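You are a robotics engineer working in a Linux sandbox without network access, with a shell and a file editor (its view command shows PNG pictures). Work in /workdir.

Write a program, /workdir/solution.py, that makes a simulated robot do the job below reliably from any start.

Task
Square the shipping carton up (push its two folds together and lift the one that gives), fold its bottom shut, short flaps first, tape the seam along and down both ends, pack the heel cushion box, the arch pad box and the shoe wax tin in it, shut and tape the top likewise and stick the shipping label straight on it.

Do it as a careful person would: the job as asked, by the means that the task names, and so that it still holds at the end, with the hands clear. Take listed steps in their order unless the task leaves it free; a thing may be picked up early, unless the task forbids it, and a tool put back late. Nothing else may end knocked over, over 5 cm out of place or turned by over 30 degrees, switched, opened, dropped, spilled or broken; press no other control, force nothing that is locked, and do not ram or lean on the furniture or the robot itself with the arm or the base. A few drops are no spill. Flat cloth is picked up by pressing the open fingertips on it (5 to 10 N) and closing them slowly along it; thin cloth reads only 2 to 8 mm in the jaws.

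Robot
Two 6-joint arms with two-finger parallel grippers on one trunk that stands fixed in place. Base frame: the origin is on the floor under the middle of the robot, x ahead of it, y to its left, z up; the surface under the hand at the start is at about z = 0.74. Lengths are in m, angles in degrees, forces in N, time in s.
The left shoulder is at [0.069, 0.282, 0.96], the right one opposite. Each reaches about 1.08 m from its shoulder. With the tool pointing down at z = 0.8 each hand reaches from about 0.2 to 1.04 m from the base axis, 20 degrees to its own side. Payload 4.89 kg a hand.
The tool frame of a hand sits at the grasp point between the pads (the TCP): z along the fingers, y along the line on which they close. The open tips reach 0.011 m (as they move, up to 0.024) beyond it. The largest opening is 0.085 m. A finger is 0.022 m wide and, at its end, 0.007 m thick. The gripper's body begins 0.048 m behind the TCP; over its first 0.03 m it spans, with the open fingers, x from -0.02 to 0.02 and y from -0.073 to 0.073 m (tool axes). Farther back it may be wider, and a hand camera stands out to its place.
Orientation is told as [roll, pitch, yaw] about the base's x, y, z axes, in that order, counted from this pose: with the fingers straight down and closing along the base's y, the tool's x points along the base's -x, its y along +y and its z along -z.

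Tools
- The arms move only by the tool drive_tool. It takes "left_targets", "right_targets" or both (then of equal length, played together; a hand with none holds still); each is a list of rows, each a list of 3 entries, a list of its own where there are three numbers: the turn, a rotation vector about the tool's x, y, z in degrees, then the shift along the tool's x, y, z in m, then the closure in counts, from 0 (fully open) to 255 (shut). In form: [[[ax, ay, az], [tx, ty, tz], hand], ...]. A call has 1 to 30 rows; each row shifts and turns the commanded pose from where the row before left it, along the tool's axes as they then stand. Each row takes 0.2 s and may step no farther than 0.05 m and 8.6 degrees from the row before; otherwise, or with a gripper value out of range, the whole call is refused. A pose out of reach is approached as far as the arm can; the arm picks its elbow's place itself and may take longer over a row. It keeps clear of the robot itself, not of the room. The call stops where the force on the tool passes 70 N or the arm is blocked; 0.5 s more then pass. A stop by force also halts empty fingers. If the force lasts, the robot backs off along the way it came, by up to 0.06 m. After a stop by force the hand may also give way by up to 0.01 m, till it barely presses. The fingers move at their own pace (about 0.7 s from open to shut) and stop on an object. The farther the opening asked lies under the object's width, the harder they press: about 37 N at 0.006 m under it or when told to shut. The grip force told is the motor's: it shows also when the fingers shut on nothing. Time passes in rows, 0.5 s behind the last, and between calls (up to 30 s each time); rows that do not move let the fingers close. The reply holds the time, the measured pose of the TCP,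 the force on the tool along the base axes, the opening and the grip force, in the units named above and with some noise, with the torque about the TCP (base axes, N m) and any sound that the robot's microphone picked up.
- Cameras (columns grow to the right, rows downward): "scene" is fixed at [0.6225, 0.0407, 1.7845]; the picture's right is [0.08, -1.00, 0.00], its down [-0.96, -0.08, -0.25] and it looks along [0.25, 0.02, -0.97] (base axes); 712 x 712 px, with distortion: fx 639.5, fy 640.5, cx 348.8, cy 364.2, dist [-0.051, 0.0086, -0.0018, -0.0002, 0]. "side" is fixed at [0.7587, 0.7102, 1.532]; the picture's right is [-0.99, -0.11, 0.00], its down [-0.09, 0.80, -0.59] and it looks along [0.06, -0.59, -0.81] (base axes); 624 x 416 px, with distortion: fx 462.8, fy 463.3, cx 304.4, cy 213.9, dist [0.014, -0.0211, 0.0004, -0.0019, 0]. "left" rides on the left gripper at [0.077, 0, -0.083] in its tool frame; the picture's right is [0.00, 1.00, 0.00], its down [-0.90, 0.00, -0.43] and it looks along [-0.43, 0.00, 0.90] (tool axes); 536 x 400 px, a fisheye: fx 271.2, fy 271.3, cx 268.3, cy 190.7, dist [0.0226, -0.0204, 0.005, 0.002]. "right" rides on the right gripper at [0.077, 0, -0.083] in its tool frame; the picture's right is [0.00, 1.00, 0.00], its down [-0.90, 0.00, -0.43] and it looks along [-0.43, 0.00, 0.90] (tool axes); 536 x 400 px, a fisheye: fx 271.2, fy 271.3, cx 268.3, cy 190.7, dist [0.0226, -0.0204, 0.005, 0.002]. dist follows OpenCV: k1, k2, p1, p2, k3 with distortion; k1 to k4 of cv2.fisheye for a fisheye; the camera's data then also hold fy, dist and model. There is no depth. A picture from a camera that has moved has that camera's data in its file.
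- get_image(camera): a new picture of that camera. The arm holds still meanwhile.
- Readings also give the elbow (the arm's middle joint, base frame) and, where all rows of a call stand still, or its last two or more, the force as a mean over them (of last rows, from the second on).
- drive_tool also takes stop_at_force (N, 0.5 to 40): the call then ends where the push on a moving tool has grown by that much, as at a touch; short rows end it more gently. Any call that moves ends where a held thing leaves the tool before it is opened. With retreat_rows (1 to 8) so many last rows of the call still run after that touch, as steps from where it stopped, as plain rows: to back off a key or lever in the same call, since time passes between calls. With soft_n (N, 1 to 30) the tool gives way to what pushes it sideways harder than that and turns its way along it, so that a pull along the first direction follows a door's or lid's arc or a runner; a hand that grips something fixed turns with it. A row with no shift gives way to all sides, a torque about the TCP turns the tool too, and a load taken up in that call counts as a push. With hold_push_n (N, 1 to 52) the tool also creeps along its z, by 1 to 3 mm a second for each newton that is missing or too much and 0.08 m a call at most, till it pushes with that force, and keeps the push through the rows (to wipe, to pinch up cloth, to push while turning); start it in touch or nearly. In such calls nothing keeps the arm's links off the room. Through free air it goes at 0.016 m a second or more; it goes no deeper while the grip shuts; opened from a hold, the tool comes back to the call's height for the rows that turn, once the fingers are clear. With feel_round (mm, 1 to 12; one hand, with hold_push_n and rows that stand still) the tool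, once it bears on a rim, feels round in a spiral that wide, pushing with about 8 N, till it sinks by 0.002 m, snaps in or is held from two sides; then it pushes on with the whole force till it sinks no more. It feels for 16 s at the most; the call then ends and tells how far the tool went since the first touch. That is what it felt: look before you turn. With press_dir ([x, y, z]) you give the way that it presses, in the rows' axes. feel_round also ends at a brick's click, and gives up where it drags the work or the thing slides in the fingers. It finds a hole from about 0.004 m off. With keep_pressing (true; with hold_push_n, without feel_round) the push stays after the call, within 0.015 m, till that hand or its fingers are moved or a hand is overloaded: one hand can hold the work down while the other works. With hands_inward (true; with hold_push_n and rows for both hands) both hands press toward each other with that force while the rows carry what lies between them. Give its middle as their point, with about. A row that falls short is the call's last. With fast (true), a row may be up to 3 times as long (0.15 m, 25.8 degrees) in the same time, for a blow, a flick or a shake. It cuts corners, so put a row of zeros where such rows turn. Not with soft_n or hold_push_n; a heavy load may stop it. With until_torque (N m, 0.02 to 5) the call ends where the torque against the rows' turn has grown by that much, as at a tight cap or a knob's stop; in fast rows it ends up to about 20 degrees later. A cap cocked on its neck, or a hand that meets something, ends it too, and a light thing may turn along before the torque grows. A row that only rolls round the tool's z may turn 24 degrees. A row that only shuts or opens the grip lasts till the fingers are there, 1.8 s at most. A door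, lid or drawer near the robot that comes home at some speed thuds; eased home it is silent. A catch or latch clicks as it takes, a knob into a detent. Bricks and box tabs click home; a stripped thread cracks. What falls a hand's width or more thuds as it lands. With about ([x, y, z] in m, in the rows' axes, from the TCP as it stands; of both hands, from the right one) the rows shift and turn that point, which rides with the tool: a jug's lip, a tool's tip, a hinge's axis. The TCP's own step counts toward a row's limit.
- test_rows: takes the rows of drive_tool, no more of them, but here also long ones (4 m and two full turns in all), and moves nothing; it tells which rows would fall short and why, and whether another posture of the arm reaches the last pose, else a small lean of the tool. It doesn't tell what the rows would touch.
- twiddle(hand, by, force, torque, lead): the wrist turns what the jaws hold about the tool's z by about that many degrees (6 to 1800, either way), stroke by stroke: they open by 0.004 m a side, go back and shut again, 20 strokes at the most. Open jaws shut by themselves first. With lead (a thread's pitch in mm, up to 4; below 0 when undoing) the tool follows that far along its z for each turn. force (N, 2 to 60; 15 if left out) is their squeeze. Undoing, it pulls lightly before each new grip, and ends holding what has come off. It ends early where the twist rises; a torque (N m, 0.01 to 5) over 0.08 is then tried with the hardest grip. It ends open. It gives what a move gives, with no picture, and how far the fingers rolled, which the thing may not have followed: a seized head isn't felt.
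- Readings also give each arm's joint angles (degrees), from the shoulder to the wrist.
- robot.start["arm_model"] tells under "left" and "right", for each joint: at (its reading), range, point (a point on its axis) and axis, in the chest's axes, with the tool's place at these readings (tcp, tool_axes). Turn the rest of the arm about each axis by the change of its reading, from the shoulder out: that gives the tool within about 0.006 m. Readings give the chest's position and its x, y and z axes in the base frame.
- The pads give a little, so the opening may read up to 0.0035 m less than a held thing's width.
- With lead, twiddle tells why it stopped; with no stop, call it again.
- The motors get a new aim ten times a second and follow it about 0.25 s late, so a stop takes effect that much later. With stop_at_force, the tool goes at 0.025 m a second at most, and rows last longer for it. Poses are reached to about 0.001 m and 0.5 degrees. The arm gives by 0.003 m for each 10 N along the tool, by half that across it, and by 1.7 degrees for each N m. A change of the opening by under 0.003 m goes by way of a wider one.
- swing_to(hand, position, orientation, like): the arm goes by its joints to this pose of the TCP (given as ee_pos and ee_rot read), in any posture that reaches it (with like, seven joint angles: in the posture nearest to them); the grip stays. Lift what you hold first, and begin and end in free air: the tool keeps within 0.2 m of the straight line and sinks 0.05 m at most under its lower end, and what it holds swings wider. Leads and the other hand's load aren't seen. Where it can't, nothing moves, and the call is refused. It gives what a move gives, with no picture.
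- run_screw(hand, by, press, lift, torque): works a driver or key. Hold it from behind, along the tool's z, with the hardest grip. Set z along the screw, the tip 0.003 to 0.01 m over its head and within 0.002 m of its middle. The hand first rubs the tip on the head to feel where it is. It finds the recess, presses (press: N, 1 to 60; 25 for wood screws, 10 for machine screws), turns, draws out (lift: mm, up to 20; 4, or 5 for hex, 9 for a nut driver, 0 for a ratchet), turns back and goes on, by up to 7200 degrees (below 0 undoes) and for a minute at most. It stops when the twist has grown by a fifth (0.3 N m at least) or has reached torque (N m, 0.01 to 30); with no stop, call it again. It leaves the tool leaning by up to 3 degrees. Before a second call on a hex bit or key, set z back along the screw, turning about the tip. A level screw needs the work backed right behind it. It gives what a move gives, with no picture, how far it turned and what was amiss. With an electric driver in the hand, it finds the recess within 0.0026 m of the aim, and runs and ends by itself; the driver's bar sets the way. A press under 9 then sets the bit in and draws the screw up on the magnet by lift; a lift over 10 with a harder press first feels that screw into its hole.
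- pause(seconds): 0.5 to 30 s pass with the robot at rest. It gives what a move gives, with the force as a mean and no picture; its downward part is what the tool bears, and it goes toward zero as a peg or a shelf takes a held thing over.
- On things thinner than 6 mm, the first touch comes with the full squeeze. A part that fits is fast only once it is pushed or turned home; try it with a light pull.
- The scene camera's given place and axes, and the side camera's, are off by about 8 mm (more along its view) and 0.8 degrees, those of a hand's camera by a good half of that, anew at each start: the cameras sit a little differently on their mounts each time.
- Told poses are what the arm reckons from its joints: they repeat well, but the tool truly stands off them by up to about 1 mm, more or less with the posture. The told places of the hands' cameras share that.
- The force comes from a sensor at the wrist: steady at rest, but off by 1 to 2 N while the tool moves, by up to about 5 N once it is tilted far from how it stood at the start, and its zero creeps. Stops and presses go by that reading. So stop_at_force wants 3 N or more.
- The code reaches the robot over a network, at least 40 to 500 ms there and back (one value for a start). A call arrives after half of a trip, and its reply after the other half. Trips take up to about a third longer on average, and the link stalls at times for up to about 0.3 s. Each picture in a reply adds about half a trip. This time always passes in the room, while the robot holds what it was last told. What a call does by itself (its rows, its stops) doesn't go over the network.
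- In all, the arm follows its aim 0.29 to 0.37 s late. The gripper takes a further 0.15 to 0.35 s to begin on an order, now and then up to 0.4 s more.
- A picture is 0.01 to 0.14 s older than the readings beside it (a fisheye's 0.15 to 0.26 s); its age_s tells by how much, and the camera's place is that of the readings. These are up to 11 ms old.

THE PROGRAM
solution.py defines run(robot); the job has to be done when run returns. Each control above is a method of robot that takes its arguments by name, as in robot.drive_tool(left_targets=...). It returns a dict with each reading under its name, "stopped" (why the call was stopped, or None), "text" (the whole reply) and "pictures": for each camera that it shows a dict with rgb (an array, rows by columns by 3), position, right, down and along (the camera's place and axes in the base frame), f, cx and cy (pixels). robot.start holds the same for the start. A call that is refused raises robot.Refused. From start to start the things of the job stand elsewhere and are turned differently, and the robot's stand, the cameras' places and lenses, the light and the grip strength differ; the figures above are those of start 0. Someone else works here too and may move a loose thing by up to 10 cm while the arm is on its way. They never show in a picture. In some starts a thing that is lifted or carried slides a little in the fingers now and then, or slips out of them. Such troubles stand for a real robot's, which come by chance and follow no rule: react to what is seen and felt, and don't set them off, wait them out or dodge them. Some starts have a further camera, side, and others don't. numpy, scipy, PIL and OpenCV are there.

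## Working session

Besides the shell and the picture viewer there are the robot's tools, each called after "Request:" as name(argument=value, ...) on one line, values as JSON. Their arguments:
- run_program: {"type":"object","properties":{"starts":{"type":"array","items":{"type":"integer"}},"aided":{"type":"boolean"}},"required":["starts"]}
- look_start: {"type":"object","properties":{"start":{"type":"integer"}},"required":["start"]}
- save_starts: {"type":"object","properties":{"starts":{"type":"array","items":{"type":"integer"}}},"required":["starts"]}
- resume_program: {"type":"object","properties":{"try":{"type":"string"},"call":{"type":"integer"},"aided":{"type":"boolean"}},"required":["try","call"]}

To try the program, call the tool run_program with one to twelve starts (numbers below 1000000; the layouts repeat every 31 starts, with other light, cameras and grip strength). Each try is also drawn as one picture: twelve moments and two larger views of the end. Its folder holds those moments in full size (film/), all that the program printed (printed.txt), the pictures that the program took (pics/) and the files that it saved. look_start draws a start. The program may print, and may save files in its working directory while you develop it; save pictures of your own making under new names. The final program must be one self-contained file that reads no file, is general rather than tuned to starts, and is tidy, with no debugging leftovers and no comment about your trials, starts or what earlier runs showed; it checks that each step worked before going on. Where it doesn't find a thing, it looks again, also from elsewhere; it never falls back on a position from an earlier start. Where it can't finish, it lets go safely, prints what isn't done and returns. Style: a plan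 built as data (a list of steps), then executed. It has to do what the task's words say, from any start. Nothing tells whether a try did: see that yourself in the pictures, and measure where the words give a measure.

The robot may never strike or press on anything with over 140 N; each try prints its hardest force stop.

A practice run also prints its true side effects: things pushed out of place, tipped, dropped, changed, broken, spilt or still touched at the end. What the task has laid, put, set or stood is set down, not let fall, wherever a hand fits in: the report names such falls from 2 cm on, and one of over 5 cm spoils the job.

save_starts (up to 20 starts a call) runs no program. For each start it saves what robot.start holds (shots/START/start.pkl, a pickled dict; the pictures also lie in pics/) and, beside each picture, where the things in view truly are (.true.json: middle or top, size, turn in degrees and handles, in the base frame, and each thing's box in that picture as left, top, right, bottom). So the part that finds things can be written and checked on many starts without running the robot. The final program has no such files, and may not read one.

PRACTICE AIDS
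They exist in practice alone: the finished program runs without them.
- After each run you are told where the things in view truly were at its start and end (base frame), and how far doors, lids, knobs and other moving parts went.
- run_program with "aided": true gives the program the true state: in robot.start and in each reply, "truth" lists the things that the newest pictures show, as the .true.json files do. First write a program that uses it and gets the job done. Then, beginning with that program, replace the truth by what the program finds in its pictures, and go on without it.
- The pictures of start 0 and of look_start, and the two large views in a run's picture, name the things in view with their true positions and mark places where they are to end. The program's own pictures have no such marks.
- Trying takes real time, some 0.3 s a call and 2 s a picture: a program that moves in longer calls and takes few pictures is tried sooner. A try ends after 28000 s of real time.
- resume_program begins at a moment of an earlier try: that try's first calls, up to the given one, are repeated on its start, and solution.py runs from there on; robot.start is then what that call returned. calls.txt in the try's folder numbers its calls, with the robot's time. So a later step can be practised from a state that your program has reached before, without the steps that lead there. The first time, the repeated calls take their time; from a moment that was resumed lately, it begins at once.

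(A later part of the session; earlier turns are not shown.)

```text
truly, at the end (base frame, m): shipping carton middle [0.794, 0.008, 0.792], turned -40.0 degrees; heel cushion box middle [0.73, -0.018, 0.765], turned -129.0 degrees; shipping carton inside top [0.736, -0.062, 0.748], turned -40.0 degrees; arch pad box middle [0.778, -0.07, 0.762], turned -129.0 degrees; shoe wax tin middle [0.674, -0.085, 0.76], turned 151.0 degrees; shipping label middle [0.717, -0.096, 0.845], turned -130.0 degrees; label feeder middle [0.686, -0.381, 0.777], turned -85.0 degrees; shipping carton back top flap middle [0.711, -0.102, 0.843], turned to 90.0 degrees (shut 90.0, open 0.0); shipping carton back wall middle [0.682, -0.137, 0.792], turned to 92.0 degrees (shut 90.0, open 0.0); red tape gun middle [0.884, -0.436, 0.769], turned 77.0 degrees; shipping carton right top flap middle [0.788, -0.107, 0.839], turned to 89.9 degrees (shut 90.0, open 0.0)
truly, parts that move: shipping carton back bottom flap turns from 90 (shut) to 0 (open) degrees: 0 at the start, 0 to 90.3 on the way, 90 at the end; shipping carton right bottom flap turns from 90 (shut) to 0 (open) degrees: -0 at the start, -0 to 125.6 on the way, 89.7 at the end; shipping carton front bottom flap turns from 90 (shut) to 0 (open) degrees: 0 at the start, 0 to 90.3 on the way, 90 at the end; shipping carton left bottom flap turns from 90 (shut) to 0 (open) degrees: 0 at the start, 0 to 116.7 on the way, 89.7 at the end; shipping carton back wall turns from 90 (shut) to 0 (open) degrees: 178 at the start, 48.8 to 178 on the way, 92 at the end; shipping carton right wall turns from 90 (shut) to 0 (open) degrees: 2 at the start, 2 to 131.2 on the way, 88 at the end; shipping carton left wall turns from 90 (shut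) to 0 (open) degrees: 2 at the start, 2 to 131.2 on the way, 88 at the end; shipping carton left top flap turns from 90 (shut) to 0 (open) degrees: 0 at the start, 0 to 114 on the way, 89.9 at the end
The carton is packed, taped and labelled.

start 250: the program ran to its end; ended at 773 s after 369 calls; force stops 0; side effects: none; picture: runs/056_start250/film.png
truly, at the start (base frame, m): shipping carton middle [0.788, 0.07, 0.742], turned -90.0 degrees; heel cushion box middle [0.853, 0.449, 0.767], turned -171.0 degrees; shipping carton inside top [0.743, 0.07, 0.833], turned -90.0 degrees; arch pad box middle [0.865, 0.37, 0.764], turned -171.0 degrees; shoe wax tin middle [0.877, 0.292, 0.761], turned -171.0 degrees; shipping label middle [0.709, -0.34, 0.815], turned -90.0 degrees; shipping carton back bottom flap middle [0.692, -0.11, 0.752], turned to 0.0 degrees (shut 90.0, open 0.0); shipping carton right bottom flap middle [0.696, -0.13, 0.745], turned to -0.0 degrees (shut 90.0, open 0.0); order board middle [0.865, 0.372, 0.744], turned -171.0 degrees; shipping carton back wall middle [0.788, -0.11, 0.752], turned to 178.0 degrees (shut 90.0, open 0.0); shipping carton front bottom flap middle [0.692, 0.07, 0.742], turned to 0.0 degrees (shut 90.0, open 0.0); shipping carton right wall middle [0.788, -0.13, 0.745], turned to 2.0 degrees (shut 90.0, open 0.0); shipping carton left bottom flap middle [0.696, 0.09, 0.749], turned to 0.0 degrees (shut 90.0, open 0.0); label feeder middle [0.723, -0.34, 0.777], turned -90.0 degrees; shipping carton left wall middle [0.788, 0.09, 0.749], turned to 2.0 degrees (shut 90.0, open 0.0); shipping carton back top flap middle [0.884, -0.11, 0.752], turned to 0.0 degrees (shut 90.0, open 0.0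)
truly, at the end (base frame, m): shipping carton middle [0.789, 0.097, 0.792], turned -38.0 degrees; heel cushion box middle [0.725, 0.07, 0.765], turned -127.0 degrees; shipping carton inside top [0.732, 0.025, 0.748], turned -38.0 degrees; arch pad box middle [0.776, 0.021, 0.762], turned -128.0 degrees; shoe wax tin middle [0.672, 0.002, 0.76], turned -165.0 degrees; shipping label middle [0.713, -0.009, 0.845], turned -127.0 degrees; label feeder middle [0.723, -0.34, 0.777], turned -90.0 degrees; red tape gun middle [0.884, -0.403, 0.769], turned 88.0 degrees; order board middle [0.865, 0.372, 0.744], turned -171.0 degrees; shipping carton left top flap middle [0.682, 0.065, 0.839], turned to 89.9 degrees (shut 90.0, open 0.0); shipping carton left wall middle [0.646, 0.092, 0.792], turned to 88.7 degrees (shut 90.0, open 0.0)
truly, parts that move: shipping carton back bottom flap turns from 90 (shut) to 0 (open) degrees: 0 at the start, 0 to 90.3 on the way, 90 at the end; shipping carton right bottom flap turns from 90 (shut) to 0 (open) degrees: -0 at the start, -0 to 124.8 on the way, 89.7 at the end; shipping carton back wall turns from 90 (shut) to 0 (open) degrees: 178 at the start, 48.8 to 178 on the way, 91.3 at the end; shipping carton front bottom flap turns from 90 (shut) to 0 (open) degrees: 0 at the start, 0 to 90.3 on the way, 90 at the end; shipping carton right wall turns from 90 (shut) to 0 (open) degrees: 2 at the start, 2 to 131.2 on the way, 88.7 at the end; shipping carton left bottom flap turns from 90 (shut) to 0 (open) degrees: 0 at the start, 0 to 114.1 on the way, 89.7 at the end; shipping carton left wall turns from 90 (shut) to 0 (open) degrees: 2 at the start, 2 to 131.2 on the way, 88.7 at the end; shipping carton back top flap turns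 from 90 (shut) to 0 (open) degrees: 0 at the start, -2 to 90.3 on the way, 90.1 at the end
The carton is packed, taped and labelled.

start 253: the program ran to its end; ended at 905 s after 386 calls; force stops 0; side effects: none; picture: runs/056_start253/film.png
truly, at the start (base frame, m): shipping carton middle [0.788, 0.17, 0.742], turned -90.0 degrees; heel cushion box middle [0.757, 0.486, 0.767], turned -136.0 degrees; shipping carton inside top [0.743, 0.17, 0.833], turned -90.0 degrees; arch pad box middle [0.812, 0.429, 0.764], turned -136.0 degrees; shoe wax tin middle [0.867, 0.372, 0.761], turned -136.0 degrees; shipping label middle [0.709, -0.24, 0.815], turned -90.0 degrees; shipping carton back bottom flap middle [0.692, -0.01, 0.752], turned to 0.0 degrees (shut 90.0, open 0.0); shipping carton right bottom flap middle [0.696, -0.03, 0.745], turned to -0.0 degrees (shut 90.0, open 0.0); label feeder middle [0.723, -0.24, 0.777], turned -90.0 degrees; shipping carton left bottom flap middle [0.696, 0.19, 0.749], turned to 0.0 degrees (shut 90.0, open 0.0); shipping carton back wall middle [0.788, -0.01, 0.752], turned to 178.0 degrees (shut 90.0, open 0.0); shipping carton right wall middle [0.788, -0.03, 0.745], turned to 2.0 degrees (shut 90.0, open 0.0); shipping carton front bottom flap middle [0.692, 0.17, 0.742], turned to 0.0 degrees (shut 90.0, open 0.0); order board middle [0.811, 0.43, 0.744], turned -136.0 degrees
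truly, at the end (base frame, m): shipping carton middle [0.797, 0.116, 0.792], turned -41.0 degrees; heel cushion box middle [0.73, 0.09, 0.765], turned -130.0 degrees; shipping carton inside top [0.736, 0.046, 0.748], turned -41.0 degrees; arch pad box middle [0.778, 0.038, 0.762], turned -132.0 degrees; shoe wax tin middle [0.674, 0.027, 0.76], turned -132.0 degrees; shipping label middle [0.715, 0.016, 0.846], turned -132.0 degrees; label feeder middle [0.723, -0.24, 0.777], turned -90.0 degrees; order board middle [0.811, 0.43, 0.744], turned -136.0 degrees; shipping carton left top flap middle [0.689, 0.089, 0.839], turned to 89.8 degrees (shut 90.0, open 0.0); shipping carton left wall middle [0.654, 0.118, 0.792], turned to 88.4 degrees (shut 90.0, open 0.0); red tape gun middle [0.886, -0.304, 0.769], turned 89.0 degrees; shipping carton front top flap middle [0.767, 0.081, 0.843], turned to 90.1 degrees (shut 90.0, open 0.0)
truly, parts that move: shipping carton back bottom flap turns from 90 (shut) to 0 (open) degrees: 0 at the start, 0 to 90.3 on the way, 90 at the end; shipping carton right bottom flap turns from 90 (shut) to 0 (open) degrees: -0 at the start, -0 to 121.5 on the way, 89.7 at the end; shipping carton left bottom flap turns from 90 (shut) to 0 (open) degrees: 0 at the start, 0 to 116.3 on the way, 89.7 at the end; shipping carton back wall turns from 90 (shut) to 0 (open) degrees: 178 at the start, 49.4 to 178 on the way, 91.6 at the end; shipping carton right wall turns from 90 (shut) to 0 (open) degrees: 2 at the start, 2 to 130.6 on the way, 88.4 at the end; shipping carton front bottom flap turns from 90 (shut) to 0 (open) degrees: 0 at the start, 0 to 90.3 on the way, 90 at the end; shipping carton left wall turns from 90 (shut) to 0 (open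) degrees: 2 at the start, 2 to 130.6 on the way, 88.4 at the end; shipping carton left top flap turns from 90 (shut) to 0 (open) degrees: 0 at the start, 0 to 113.4 on the way, 89.8 at the end
The carton is packed, taped and labelled.
```

```bash
cd /workdir && grep -n -B12 -A22 "FAILURE a move was stopped" runs/056_start229/log.txt | grep -v "PRINT\|SYNC" | cut -c1-180; tail -30 runs/056_start229/log.txt | cut -c1-150
```

```text
87-== step 8 tape the bottom after call 118 rss 325
88-119 281.7 take:1557/tr/ap[21] |r 939 -468 849 F0.1 1.6 0.7 o55.3 T-0.26 0.00 0.02 g0
90-   loc#20 tape gun 972.0 -276.1 89.9 | sh 0.97 fm 34 n 115 fits 1 cpu 0.1
91-123 289.2 take:1559[3] |r 937 -449 769 F0.3 0.6 0.9 o55.3 T-0.15 0.02 0.01 g0
92-124 291.8 take:1561/gr[1] |r 937 -449 770 F-0.1 0.6 3.2 o22.0 T-0.23 0.04 0.09 g23
93-125 293.7 take:1571[4] |r 927 -450 839 F0.6 1.2 -4.0 o22.0 T-0.46 -0.01 0.01 g23
94-   HELD#21 tape gun 1.3 0.4 1.2 -2.8 share 1.00 firm 8 seen 23
95-128 297.8 tape:1688/tr/ap[4] |l 685 42 1057 F-1.3 -0.5 1.0 o85.1
96-   loc#22 carton 733.8 1.1 49.7 89.2 87.2 50.2 90.0 | sh 0.96 fm 107 n 378 fits 1 cpu 0.1
97-132 304.4 tape:1690[9] |l 684 43 953 F0.0 -2.5 16.7 o66.9
98-133 306.9 tape:1694/tr[29] |r 854 -426 975 F-0.2 1.8 0.6 o0.0 T-0.32 0.01 -0.05 g18 STOP in row 8 (right hand): the held thing left the tool;
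99:FAILURE a move was stopped in row 8 (right hand): the held thing left the tool [('tape', 1694), ('travel', 384), ('play', 312), ('require', 2081), ('require', 26)]
101-135 310.9 free_hands:1875[4] |l 673 52 1010 F-1.1 -0.5 0.5 o65.5
102-136 316.8 recover:1889/tr/fi[22] |r 817 -521 1050 F0.0 1.9 1.3 o85.1
103-   loc#23 tape gun 966.2 -324.6 100.4 | sh 0.77 fm 33 n 143 fits 4 cpu 0.5
104-140 323.9 recover:1889/tr/fi[10] |l 680 150 1147 F0.2 -1.1 0.5 o85.1 |r 723 -157 1151 F0.6 1.7 0.8 o84.7
107-   loc#24 carton 731.2 4.5 50.0 90.6 83.4 52.1 90.0 | sh 0.89 fm 170 n 611 fits 4 cpu 0.8
108-== step 8 tape the bottom after call 144 rss 329
109-145 332.7 draw_gun_out:1641/tr/ap[13] |r 924 -440 882 F0.4 0.4 1.1 o60.0
111-149 339.8 draw_gun_out:1642[2] |r 926 -441 813 F0.2 0.2 1.5 o60.0 STOP in row 2 (right hand): the force on the tool changed
112-150 341.3 draw_gun_out:1644[2] |r 926 -441 812 F-1.5 1.6 7.0 o60.8
113-151 343.3 draw_gun_out:1645[4] |r 906 -441 813 F3.6 1.6 5.7 o60.4
114-152 344.8 draw_gun_out:1646[2] |r 903 -441 889 F-0.2 0.7 0.6 o60.0
115-153 347.4 draw_gun_out:1647/tr/fi[6] |r 779 -497 1049 F0.1 1.9 0.6 o85.1
116-   loc#26 tape gun 963.2 -331.6 92.0 | sh 0.92 fm 34 n 142 fits 1 cpu 0.1
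117-157 354.8 take:1557/tr/ap[15] |r 934 -529 847 F0.3 1.2 0.6 o54.7 T-0.22 0.03 0.01 g0
118-161 362.3 take:1559[3] |r 933 -508 769 F0.9 1.3 1.3 o54.7 T-0.25 0.11 0.02 g0
119-162 364.8 take:1561/gr[1] |r 933 -507 770 F0.2 2.1 3.2 o22.0 T-0.37 0.12 0.07 g23
120-163 366.9 take:1571[4] |r 923 -508 839 F0.7 1.0 -3.2 o22.0 T-0.40 0.00 0.02 g23
121-   HELD#28 tape gun 1.4 0.5 1.0 -2.9 share 1.00 firm 8 seen 23
--
253-339 785.4 fold_long_flaps:1540/tr/fi[14] |l 599 83 1062 F-0.7 -1.0 0.3 o85.1 |r 647 -127 1061 F-0.8 2.3 1.1 o84.7
254-   loc#54 carton 738.0 4.2 49.2 89.9 88.3 49.5 270.0 | sh 0.93 fm 118 n 523 fits 4 cpu 0.8
255-== step 19 tape the top after call 343 rss 329
256-344 795.4 take:1557/tr/ap[21] |r 937 -472 848 F0.5 1.5 1.3 o54.7 T-0.26 0.05 0.04 g0
257-348 803.0 take:1559[3] |r 937 -447 770 F-0.6 0.9 0.6 o54.7 T-0.16 -0.13 -0.02 g0
258-349 805.5 take:1561/gr[1] |r 937 -447 770 F-0.6 0.6 1.5 o22.0 T-0.16 -0.02 0.02 g23
259-350 807.4 take:1571[4] |r 928 -447 839 F0.1 1.2 -3.2 o22.0 T-0.45 -0.09 -0.01 g23
260-   HELD#56 tape gun 1.0 0.5 1.2 -1.9 share 1.00 firm 7 seen 22
261-353 811.6 tape:1688/tr/ap[4] |l 690 46 969 F-1.1 -0.7 1.0 o85.1
262-   loc#57 carton 738.3 4.4 49.2 89.9 88.3 49.5 270.0 | sh 0.99 fm 85 n 336 fits 1 cpu 0.1
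263-357 818.1 tape:1690[9] |l 690 47 864 F-1.1 -2.5 15.3 o66.3
264-358 823.6 tape:1694/tr[30] |r 929 -181 1221 F1.7 3.6 1.1 o0.0 T-0.38 0.28 -0.24 g19 STOP in row 23 (right hand): the held thing left the tool heard: rip, snap, thud
265:FAILURE a move was stopped in row 23 (right hand): the held thing left the tool [('tape', 1694), ('travel', 384), ('play', 312), ('require', 2081), ('require', 26)]
267-360 827.7 free_hands:1875[4] |l 679 57 921 F-0.4 -1.0 0.3 o65.2
268-361 831.6 recover:1889/tr/fi[12] |l 853 33 1047 F0.0 -1.3 0.5 o85.1 |r 892 -274 1050 F0.3 1.9 1.5 o85.1
271-   NOTFOUND#58 tape gun 966.0 -8.5 89.4 | sh 0.00 fm 0 n 212 fits 7 cpu 1.6
272-366 840.2 recover:1889/tr/fi[11] |l 749 -130 1049 F-1.6 -0.1 0.2 o85.1 |r 894 -275 1050 F0.2 2.3 1.2 o85.1
273-   NOTFOUND#59 tape gun 966.0 -8.5 89.4 | sh 0.00 fm 0 n 173 fits 7 cpu 1.7
274-   NOTFOUND#60 tape gun 966.0 -8.5 89.4 | sh 0.30 fm 4 n 111 fits 3 cpu 3.4
275-371 851.3 recover:1889/tr/fi[6] |l 769 -37 1050 F-1.3 -1.0 0.4 o85.1 |r 816 -247 1050 F0.6 1.7 1.8 o85.1
276-   NOTFOUND#61 tape gun 966.0 -8.5 89.4 | sh 0.00 fm 0 n 186 fits 7 cpu 1.8
277-   NOTFOUND#62 tape gun 966.0 -8.5 89.4 | sh 0.41 fm 9 n 140 fits 3 cpu 3.9
279-377 864.3 recover:1889/tr/fi[6] |l 748 -130 1049 F-1.9 -0.3 0.4 o85.1 |r 894 -276 1049 F0.1 2.1 1.1 o85.1
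280-   NOTFOUND#63 tape gun 966.0 -8.5 89.4 | sh 0.00 fm 0 n 173 fits 7 cpu 1.8
281-382 872.1 recover:1889/tr/fi[6] |l 769 -37 1049 F-1.0 -1.0 0.5 o85.1 |r 816 -247 1050 F0.7 2.3 1.8 o85.1
282-   NOTFOUND#64 tape gun 966.0 -8.5 89.4 | sh 0.00 fm 0 n 186 fits 7 cpu 1.7
283-   NOTFOUND#65 tape gun 966.0 -8.5 89.4 | sh 0.43 fm 9 n 140 fits 3 cpu 3.8
284-387 882.5 recover:1889/tr/fi[1] |l 769 -37 1049 F-1.0 -1.3 0.6 o85.1 |r 816 -247 1050 F0.1 2.1 1.7 o85.1
285-   NOTFOUND#66 tape gun 966.0 -8.5 89.4 | sh 0.00 fm 0 n 186 fits 7 cpu 1.8
286-   NOTFOUND#67 tape gun 966.0 -8.5 89.4 | sh 0.42 fm 9 n 140 fits 3 cpu 3.7
PRINT Trouble while trying to tape the top: the tape gun is not to be seen.
393 894.4 recover:1889/tr/fi[1] |l 769 -37 1049 F-1.2 -1.0 0.7 o85.1 |r 816 -247 1050 F0.2 2.0 0.8 o85.1
   NOTFOUND#68 tape gun 966.0 -8.5 89.4 | sh 0.00 fm 0 n 186 fits 7 cpu 1.7
398 901.0 recover:1889/tr/fi[1] |l 769 -37 1049 F-1.4 -1.0 0.8 o85.1 |r 816 -247 1050 F-0.1 2.2 1.3 o85.1
   NOTFOUND#69 tape gun 966.0 -8.5 89.4 | sh 0.00 fm 0 n 186 fits 7 cpu 1.7
   NOTFOUND#70 tape gun 966.0 -8.5 89.4 | sh 0.42 fm 9 n 140 fits 3 cpu 3.7
403 912.4 recover:1889/tr/fi[6] |l 852 33 1050 F0.2 -2.0 0.6 o85.1 |r 894 -275 1049 F0.5 1.5 1.4 o85.1
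   NOTFOUND#71 tape gun 966.0 -8.5 89.4 | sh 0.00 fm 0 n 212 fits 7 cpu 1.6
   NOTFOUND#72 tape gun 966.0 -8.5 89.4 | sh 0.32 fm 9 n 113 fits 3 cpu 3.7
PRINT Trouble while trying to tape the top: the tape gun is not to be seen.
409 924.8 recover:1889/tr/fi[6] |l 769 -38 1049 F-0.9 -1.0 0.8 o85.1 |r 816 -247 1050 F-0.1 2.5 1.0 o85.1
   NOTFOUND#73 tape gun 966.0 -8.5 89.4 | sh 0.00 fm 0 n 186 fits 7 cpu 1.6
414 932.3 recover:1889/tr/fi[6] |l 853 32 1050 F-0.1 -1.5 0.6 o85.1 |r 893 -275 1049 F-0.2 2.5 1.6 o85.1
   NOTFOUND#74 tape gun 966.0 -8.5 89.4 | sh 0.00 fm 0 n 212 fits 7 cpu 1.5
   NOTFOUND#75 tape gun 966.0 -8.5 89.4 | sh 0.27 fm 5 n 112 fits 3 cpu 3.3
419 943.7 recover:1889/tr/fi[11] |l 748 -131 1049 F-1.8 0.0 0.5 o85.1 |r 893 -275 1050 F0.1 1.8 1.7 o85.1
   NOTFOUND#76 tape gun 966.0 -8.5 89.4 | sh 0.00 fm 0 n 172 fits 7 cpu 1.5
   NOTFOUND#77 tape gun 966.0 -8.5 89.4 | sh 0.27 fm 4 n 112 fits 3 cpu 3.2
PRINT Trouble while trying to tape the top: the tape gun is not to be seen.
425 956.5 recover:1889/tr/fi[11] |l 852 33 1050 F-0.1 -1.6 0.9 o85.1 |r 893 -274 1050 F-0.4 1.9 1.9 o85.1
   NOTFOUND#78 tape gun 966.0 -8.5 89.4 | sh 0.00 fm 0 n 212 fits 7 cpu 1.2
430 964.5 recover:1889/tr/fi[11] |l 749 -132 1049 F-1.6 -0.3 0.8 o85.1 |r 894 -276 1050 F0.4 2.0 1.7 o85.1
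   NOTFOUND#79 tape gun 966.0 -8.5 89.4 | sh 0.00 fm 0 n 171 fits 7 cpu 1.4
   NOTFOUND#80 tape gun 966.0 -8.5 89.4 | sh 0.25 fm 4 n 110 fits 3 cpu 3.0
435 974.5 recover:1889/tr/fi[6] |l 770 -38 1050 F-1.1 -1.3 0.9 o85.1 |r 816 -247 1050 F0.5 2.2 1.2 o85.1
   NOTFOUND#81 tape gun 966.0 -8.5 89.4 | sh 0.00 fm 0 n 186 fits 7 cpu 1.4
   NOTFOUND#82 tape gun 966.0 -8.5 89.4 | sh 0.44 fm 9 n 140 fits 3 cpu 3.2
PRINT Trouble while trying to tape the top: the tape gun is not to be seen.
441 987.5 withdraw:1860/tr[12] |l 620 418 1082 F0.4 -1.1 1.1 o85.1 |r 621 -420 1081 F-0.6 0.9 0.6 o85.1
PRINT Not done: tape the top; put the gun back; check the top tape; peel the label off the feeder; stick the label on; check the label; take the hands
```

View /workdir/runs/056_start229/film.png

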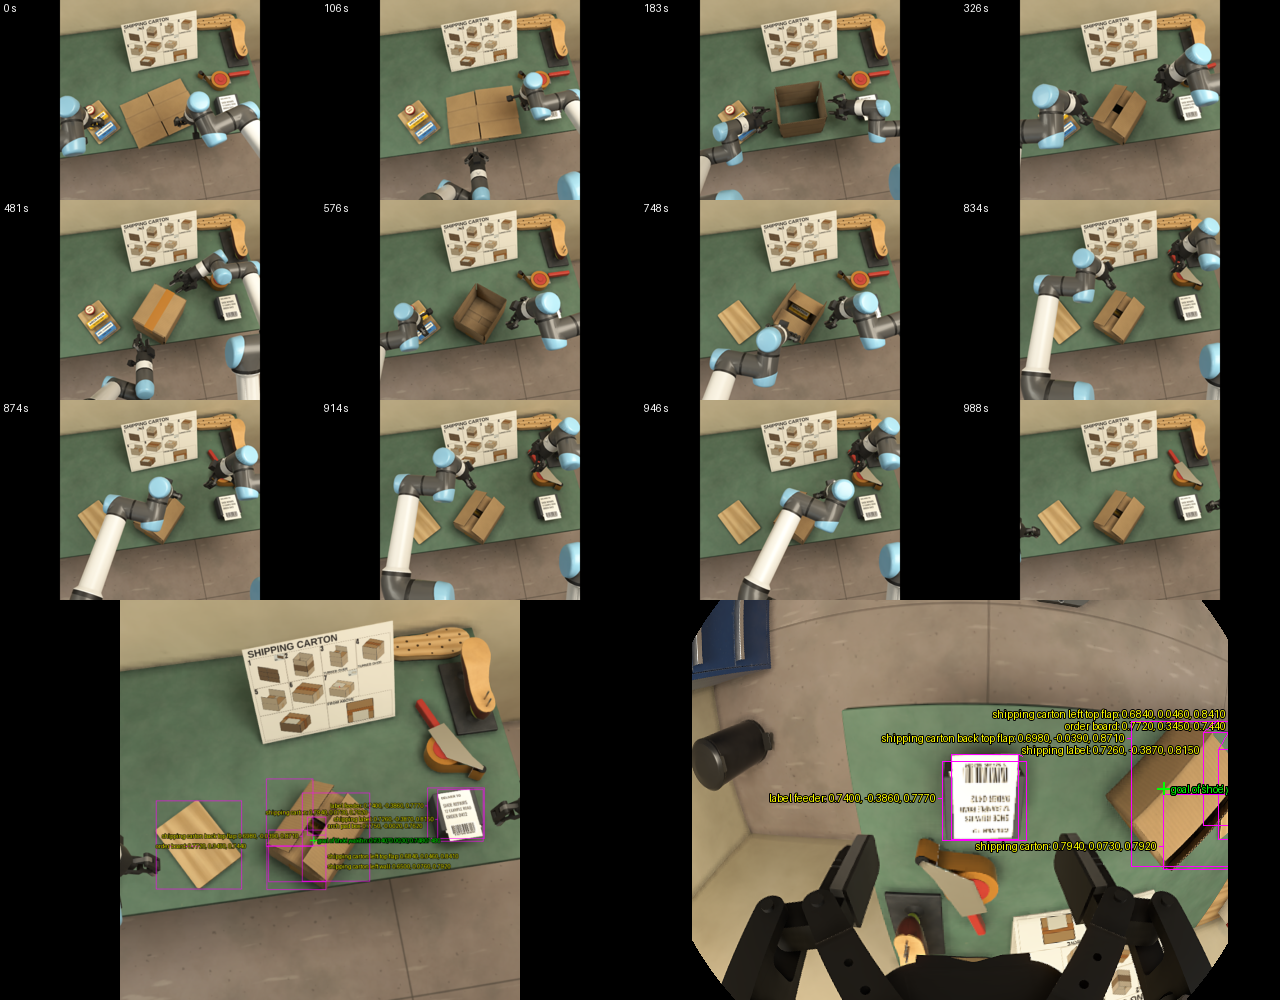

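```bash
cd /workdir; wc -l dev/*.py solution.py; ls runs | tail -30
```

```text
   452 dev/core.py
   167 dev/dbg.py
    39 dev/dbg_old.py
    19 dev/e1.py
    29 dev/e10.py
    15 dev/e11.py
    25 dev/e12.py
    31 dev/e13.py
    19 dev/e2.py
    28 dev/e3.py
    27 dev/e4.py
    42 dev/e5.py
    34 dev/e6.py
    38 dev/e7.py
    34 dev/e8.py
     7 dev/e9.py
   780 dev/job.py
    47 dev/kin.py
    96 dev/lib0.py
    44 dev/ops.py
    21 dev/s1.py
   190 dev/scene.py
   538 dev/sight.py
    13 dev/stray.py
    12 dev/tp.py
    21 dev/tumble.py
    33 dev/x1.py
  2127 solution.py
  4928 total
054_start202
054_start205
054_start208
054_start211
054_start214
054_start217
055_start185
055_start188
055_start189
055_start191
055_start194
055_start197
055_start200
055_start203
055_start206
055_start209
055_start212
055_start236
056_start189
056_start223
056_start226
056_start229
056_start232
056_start235
056_start238
056_start241
056_start244
056_start247
056_start250
056_start253
```

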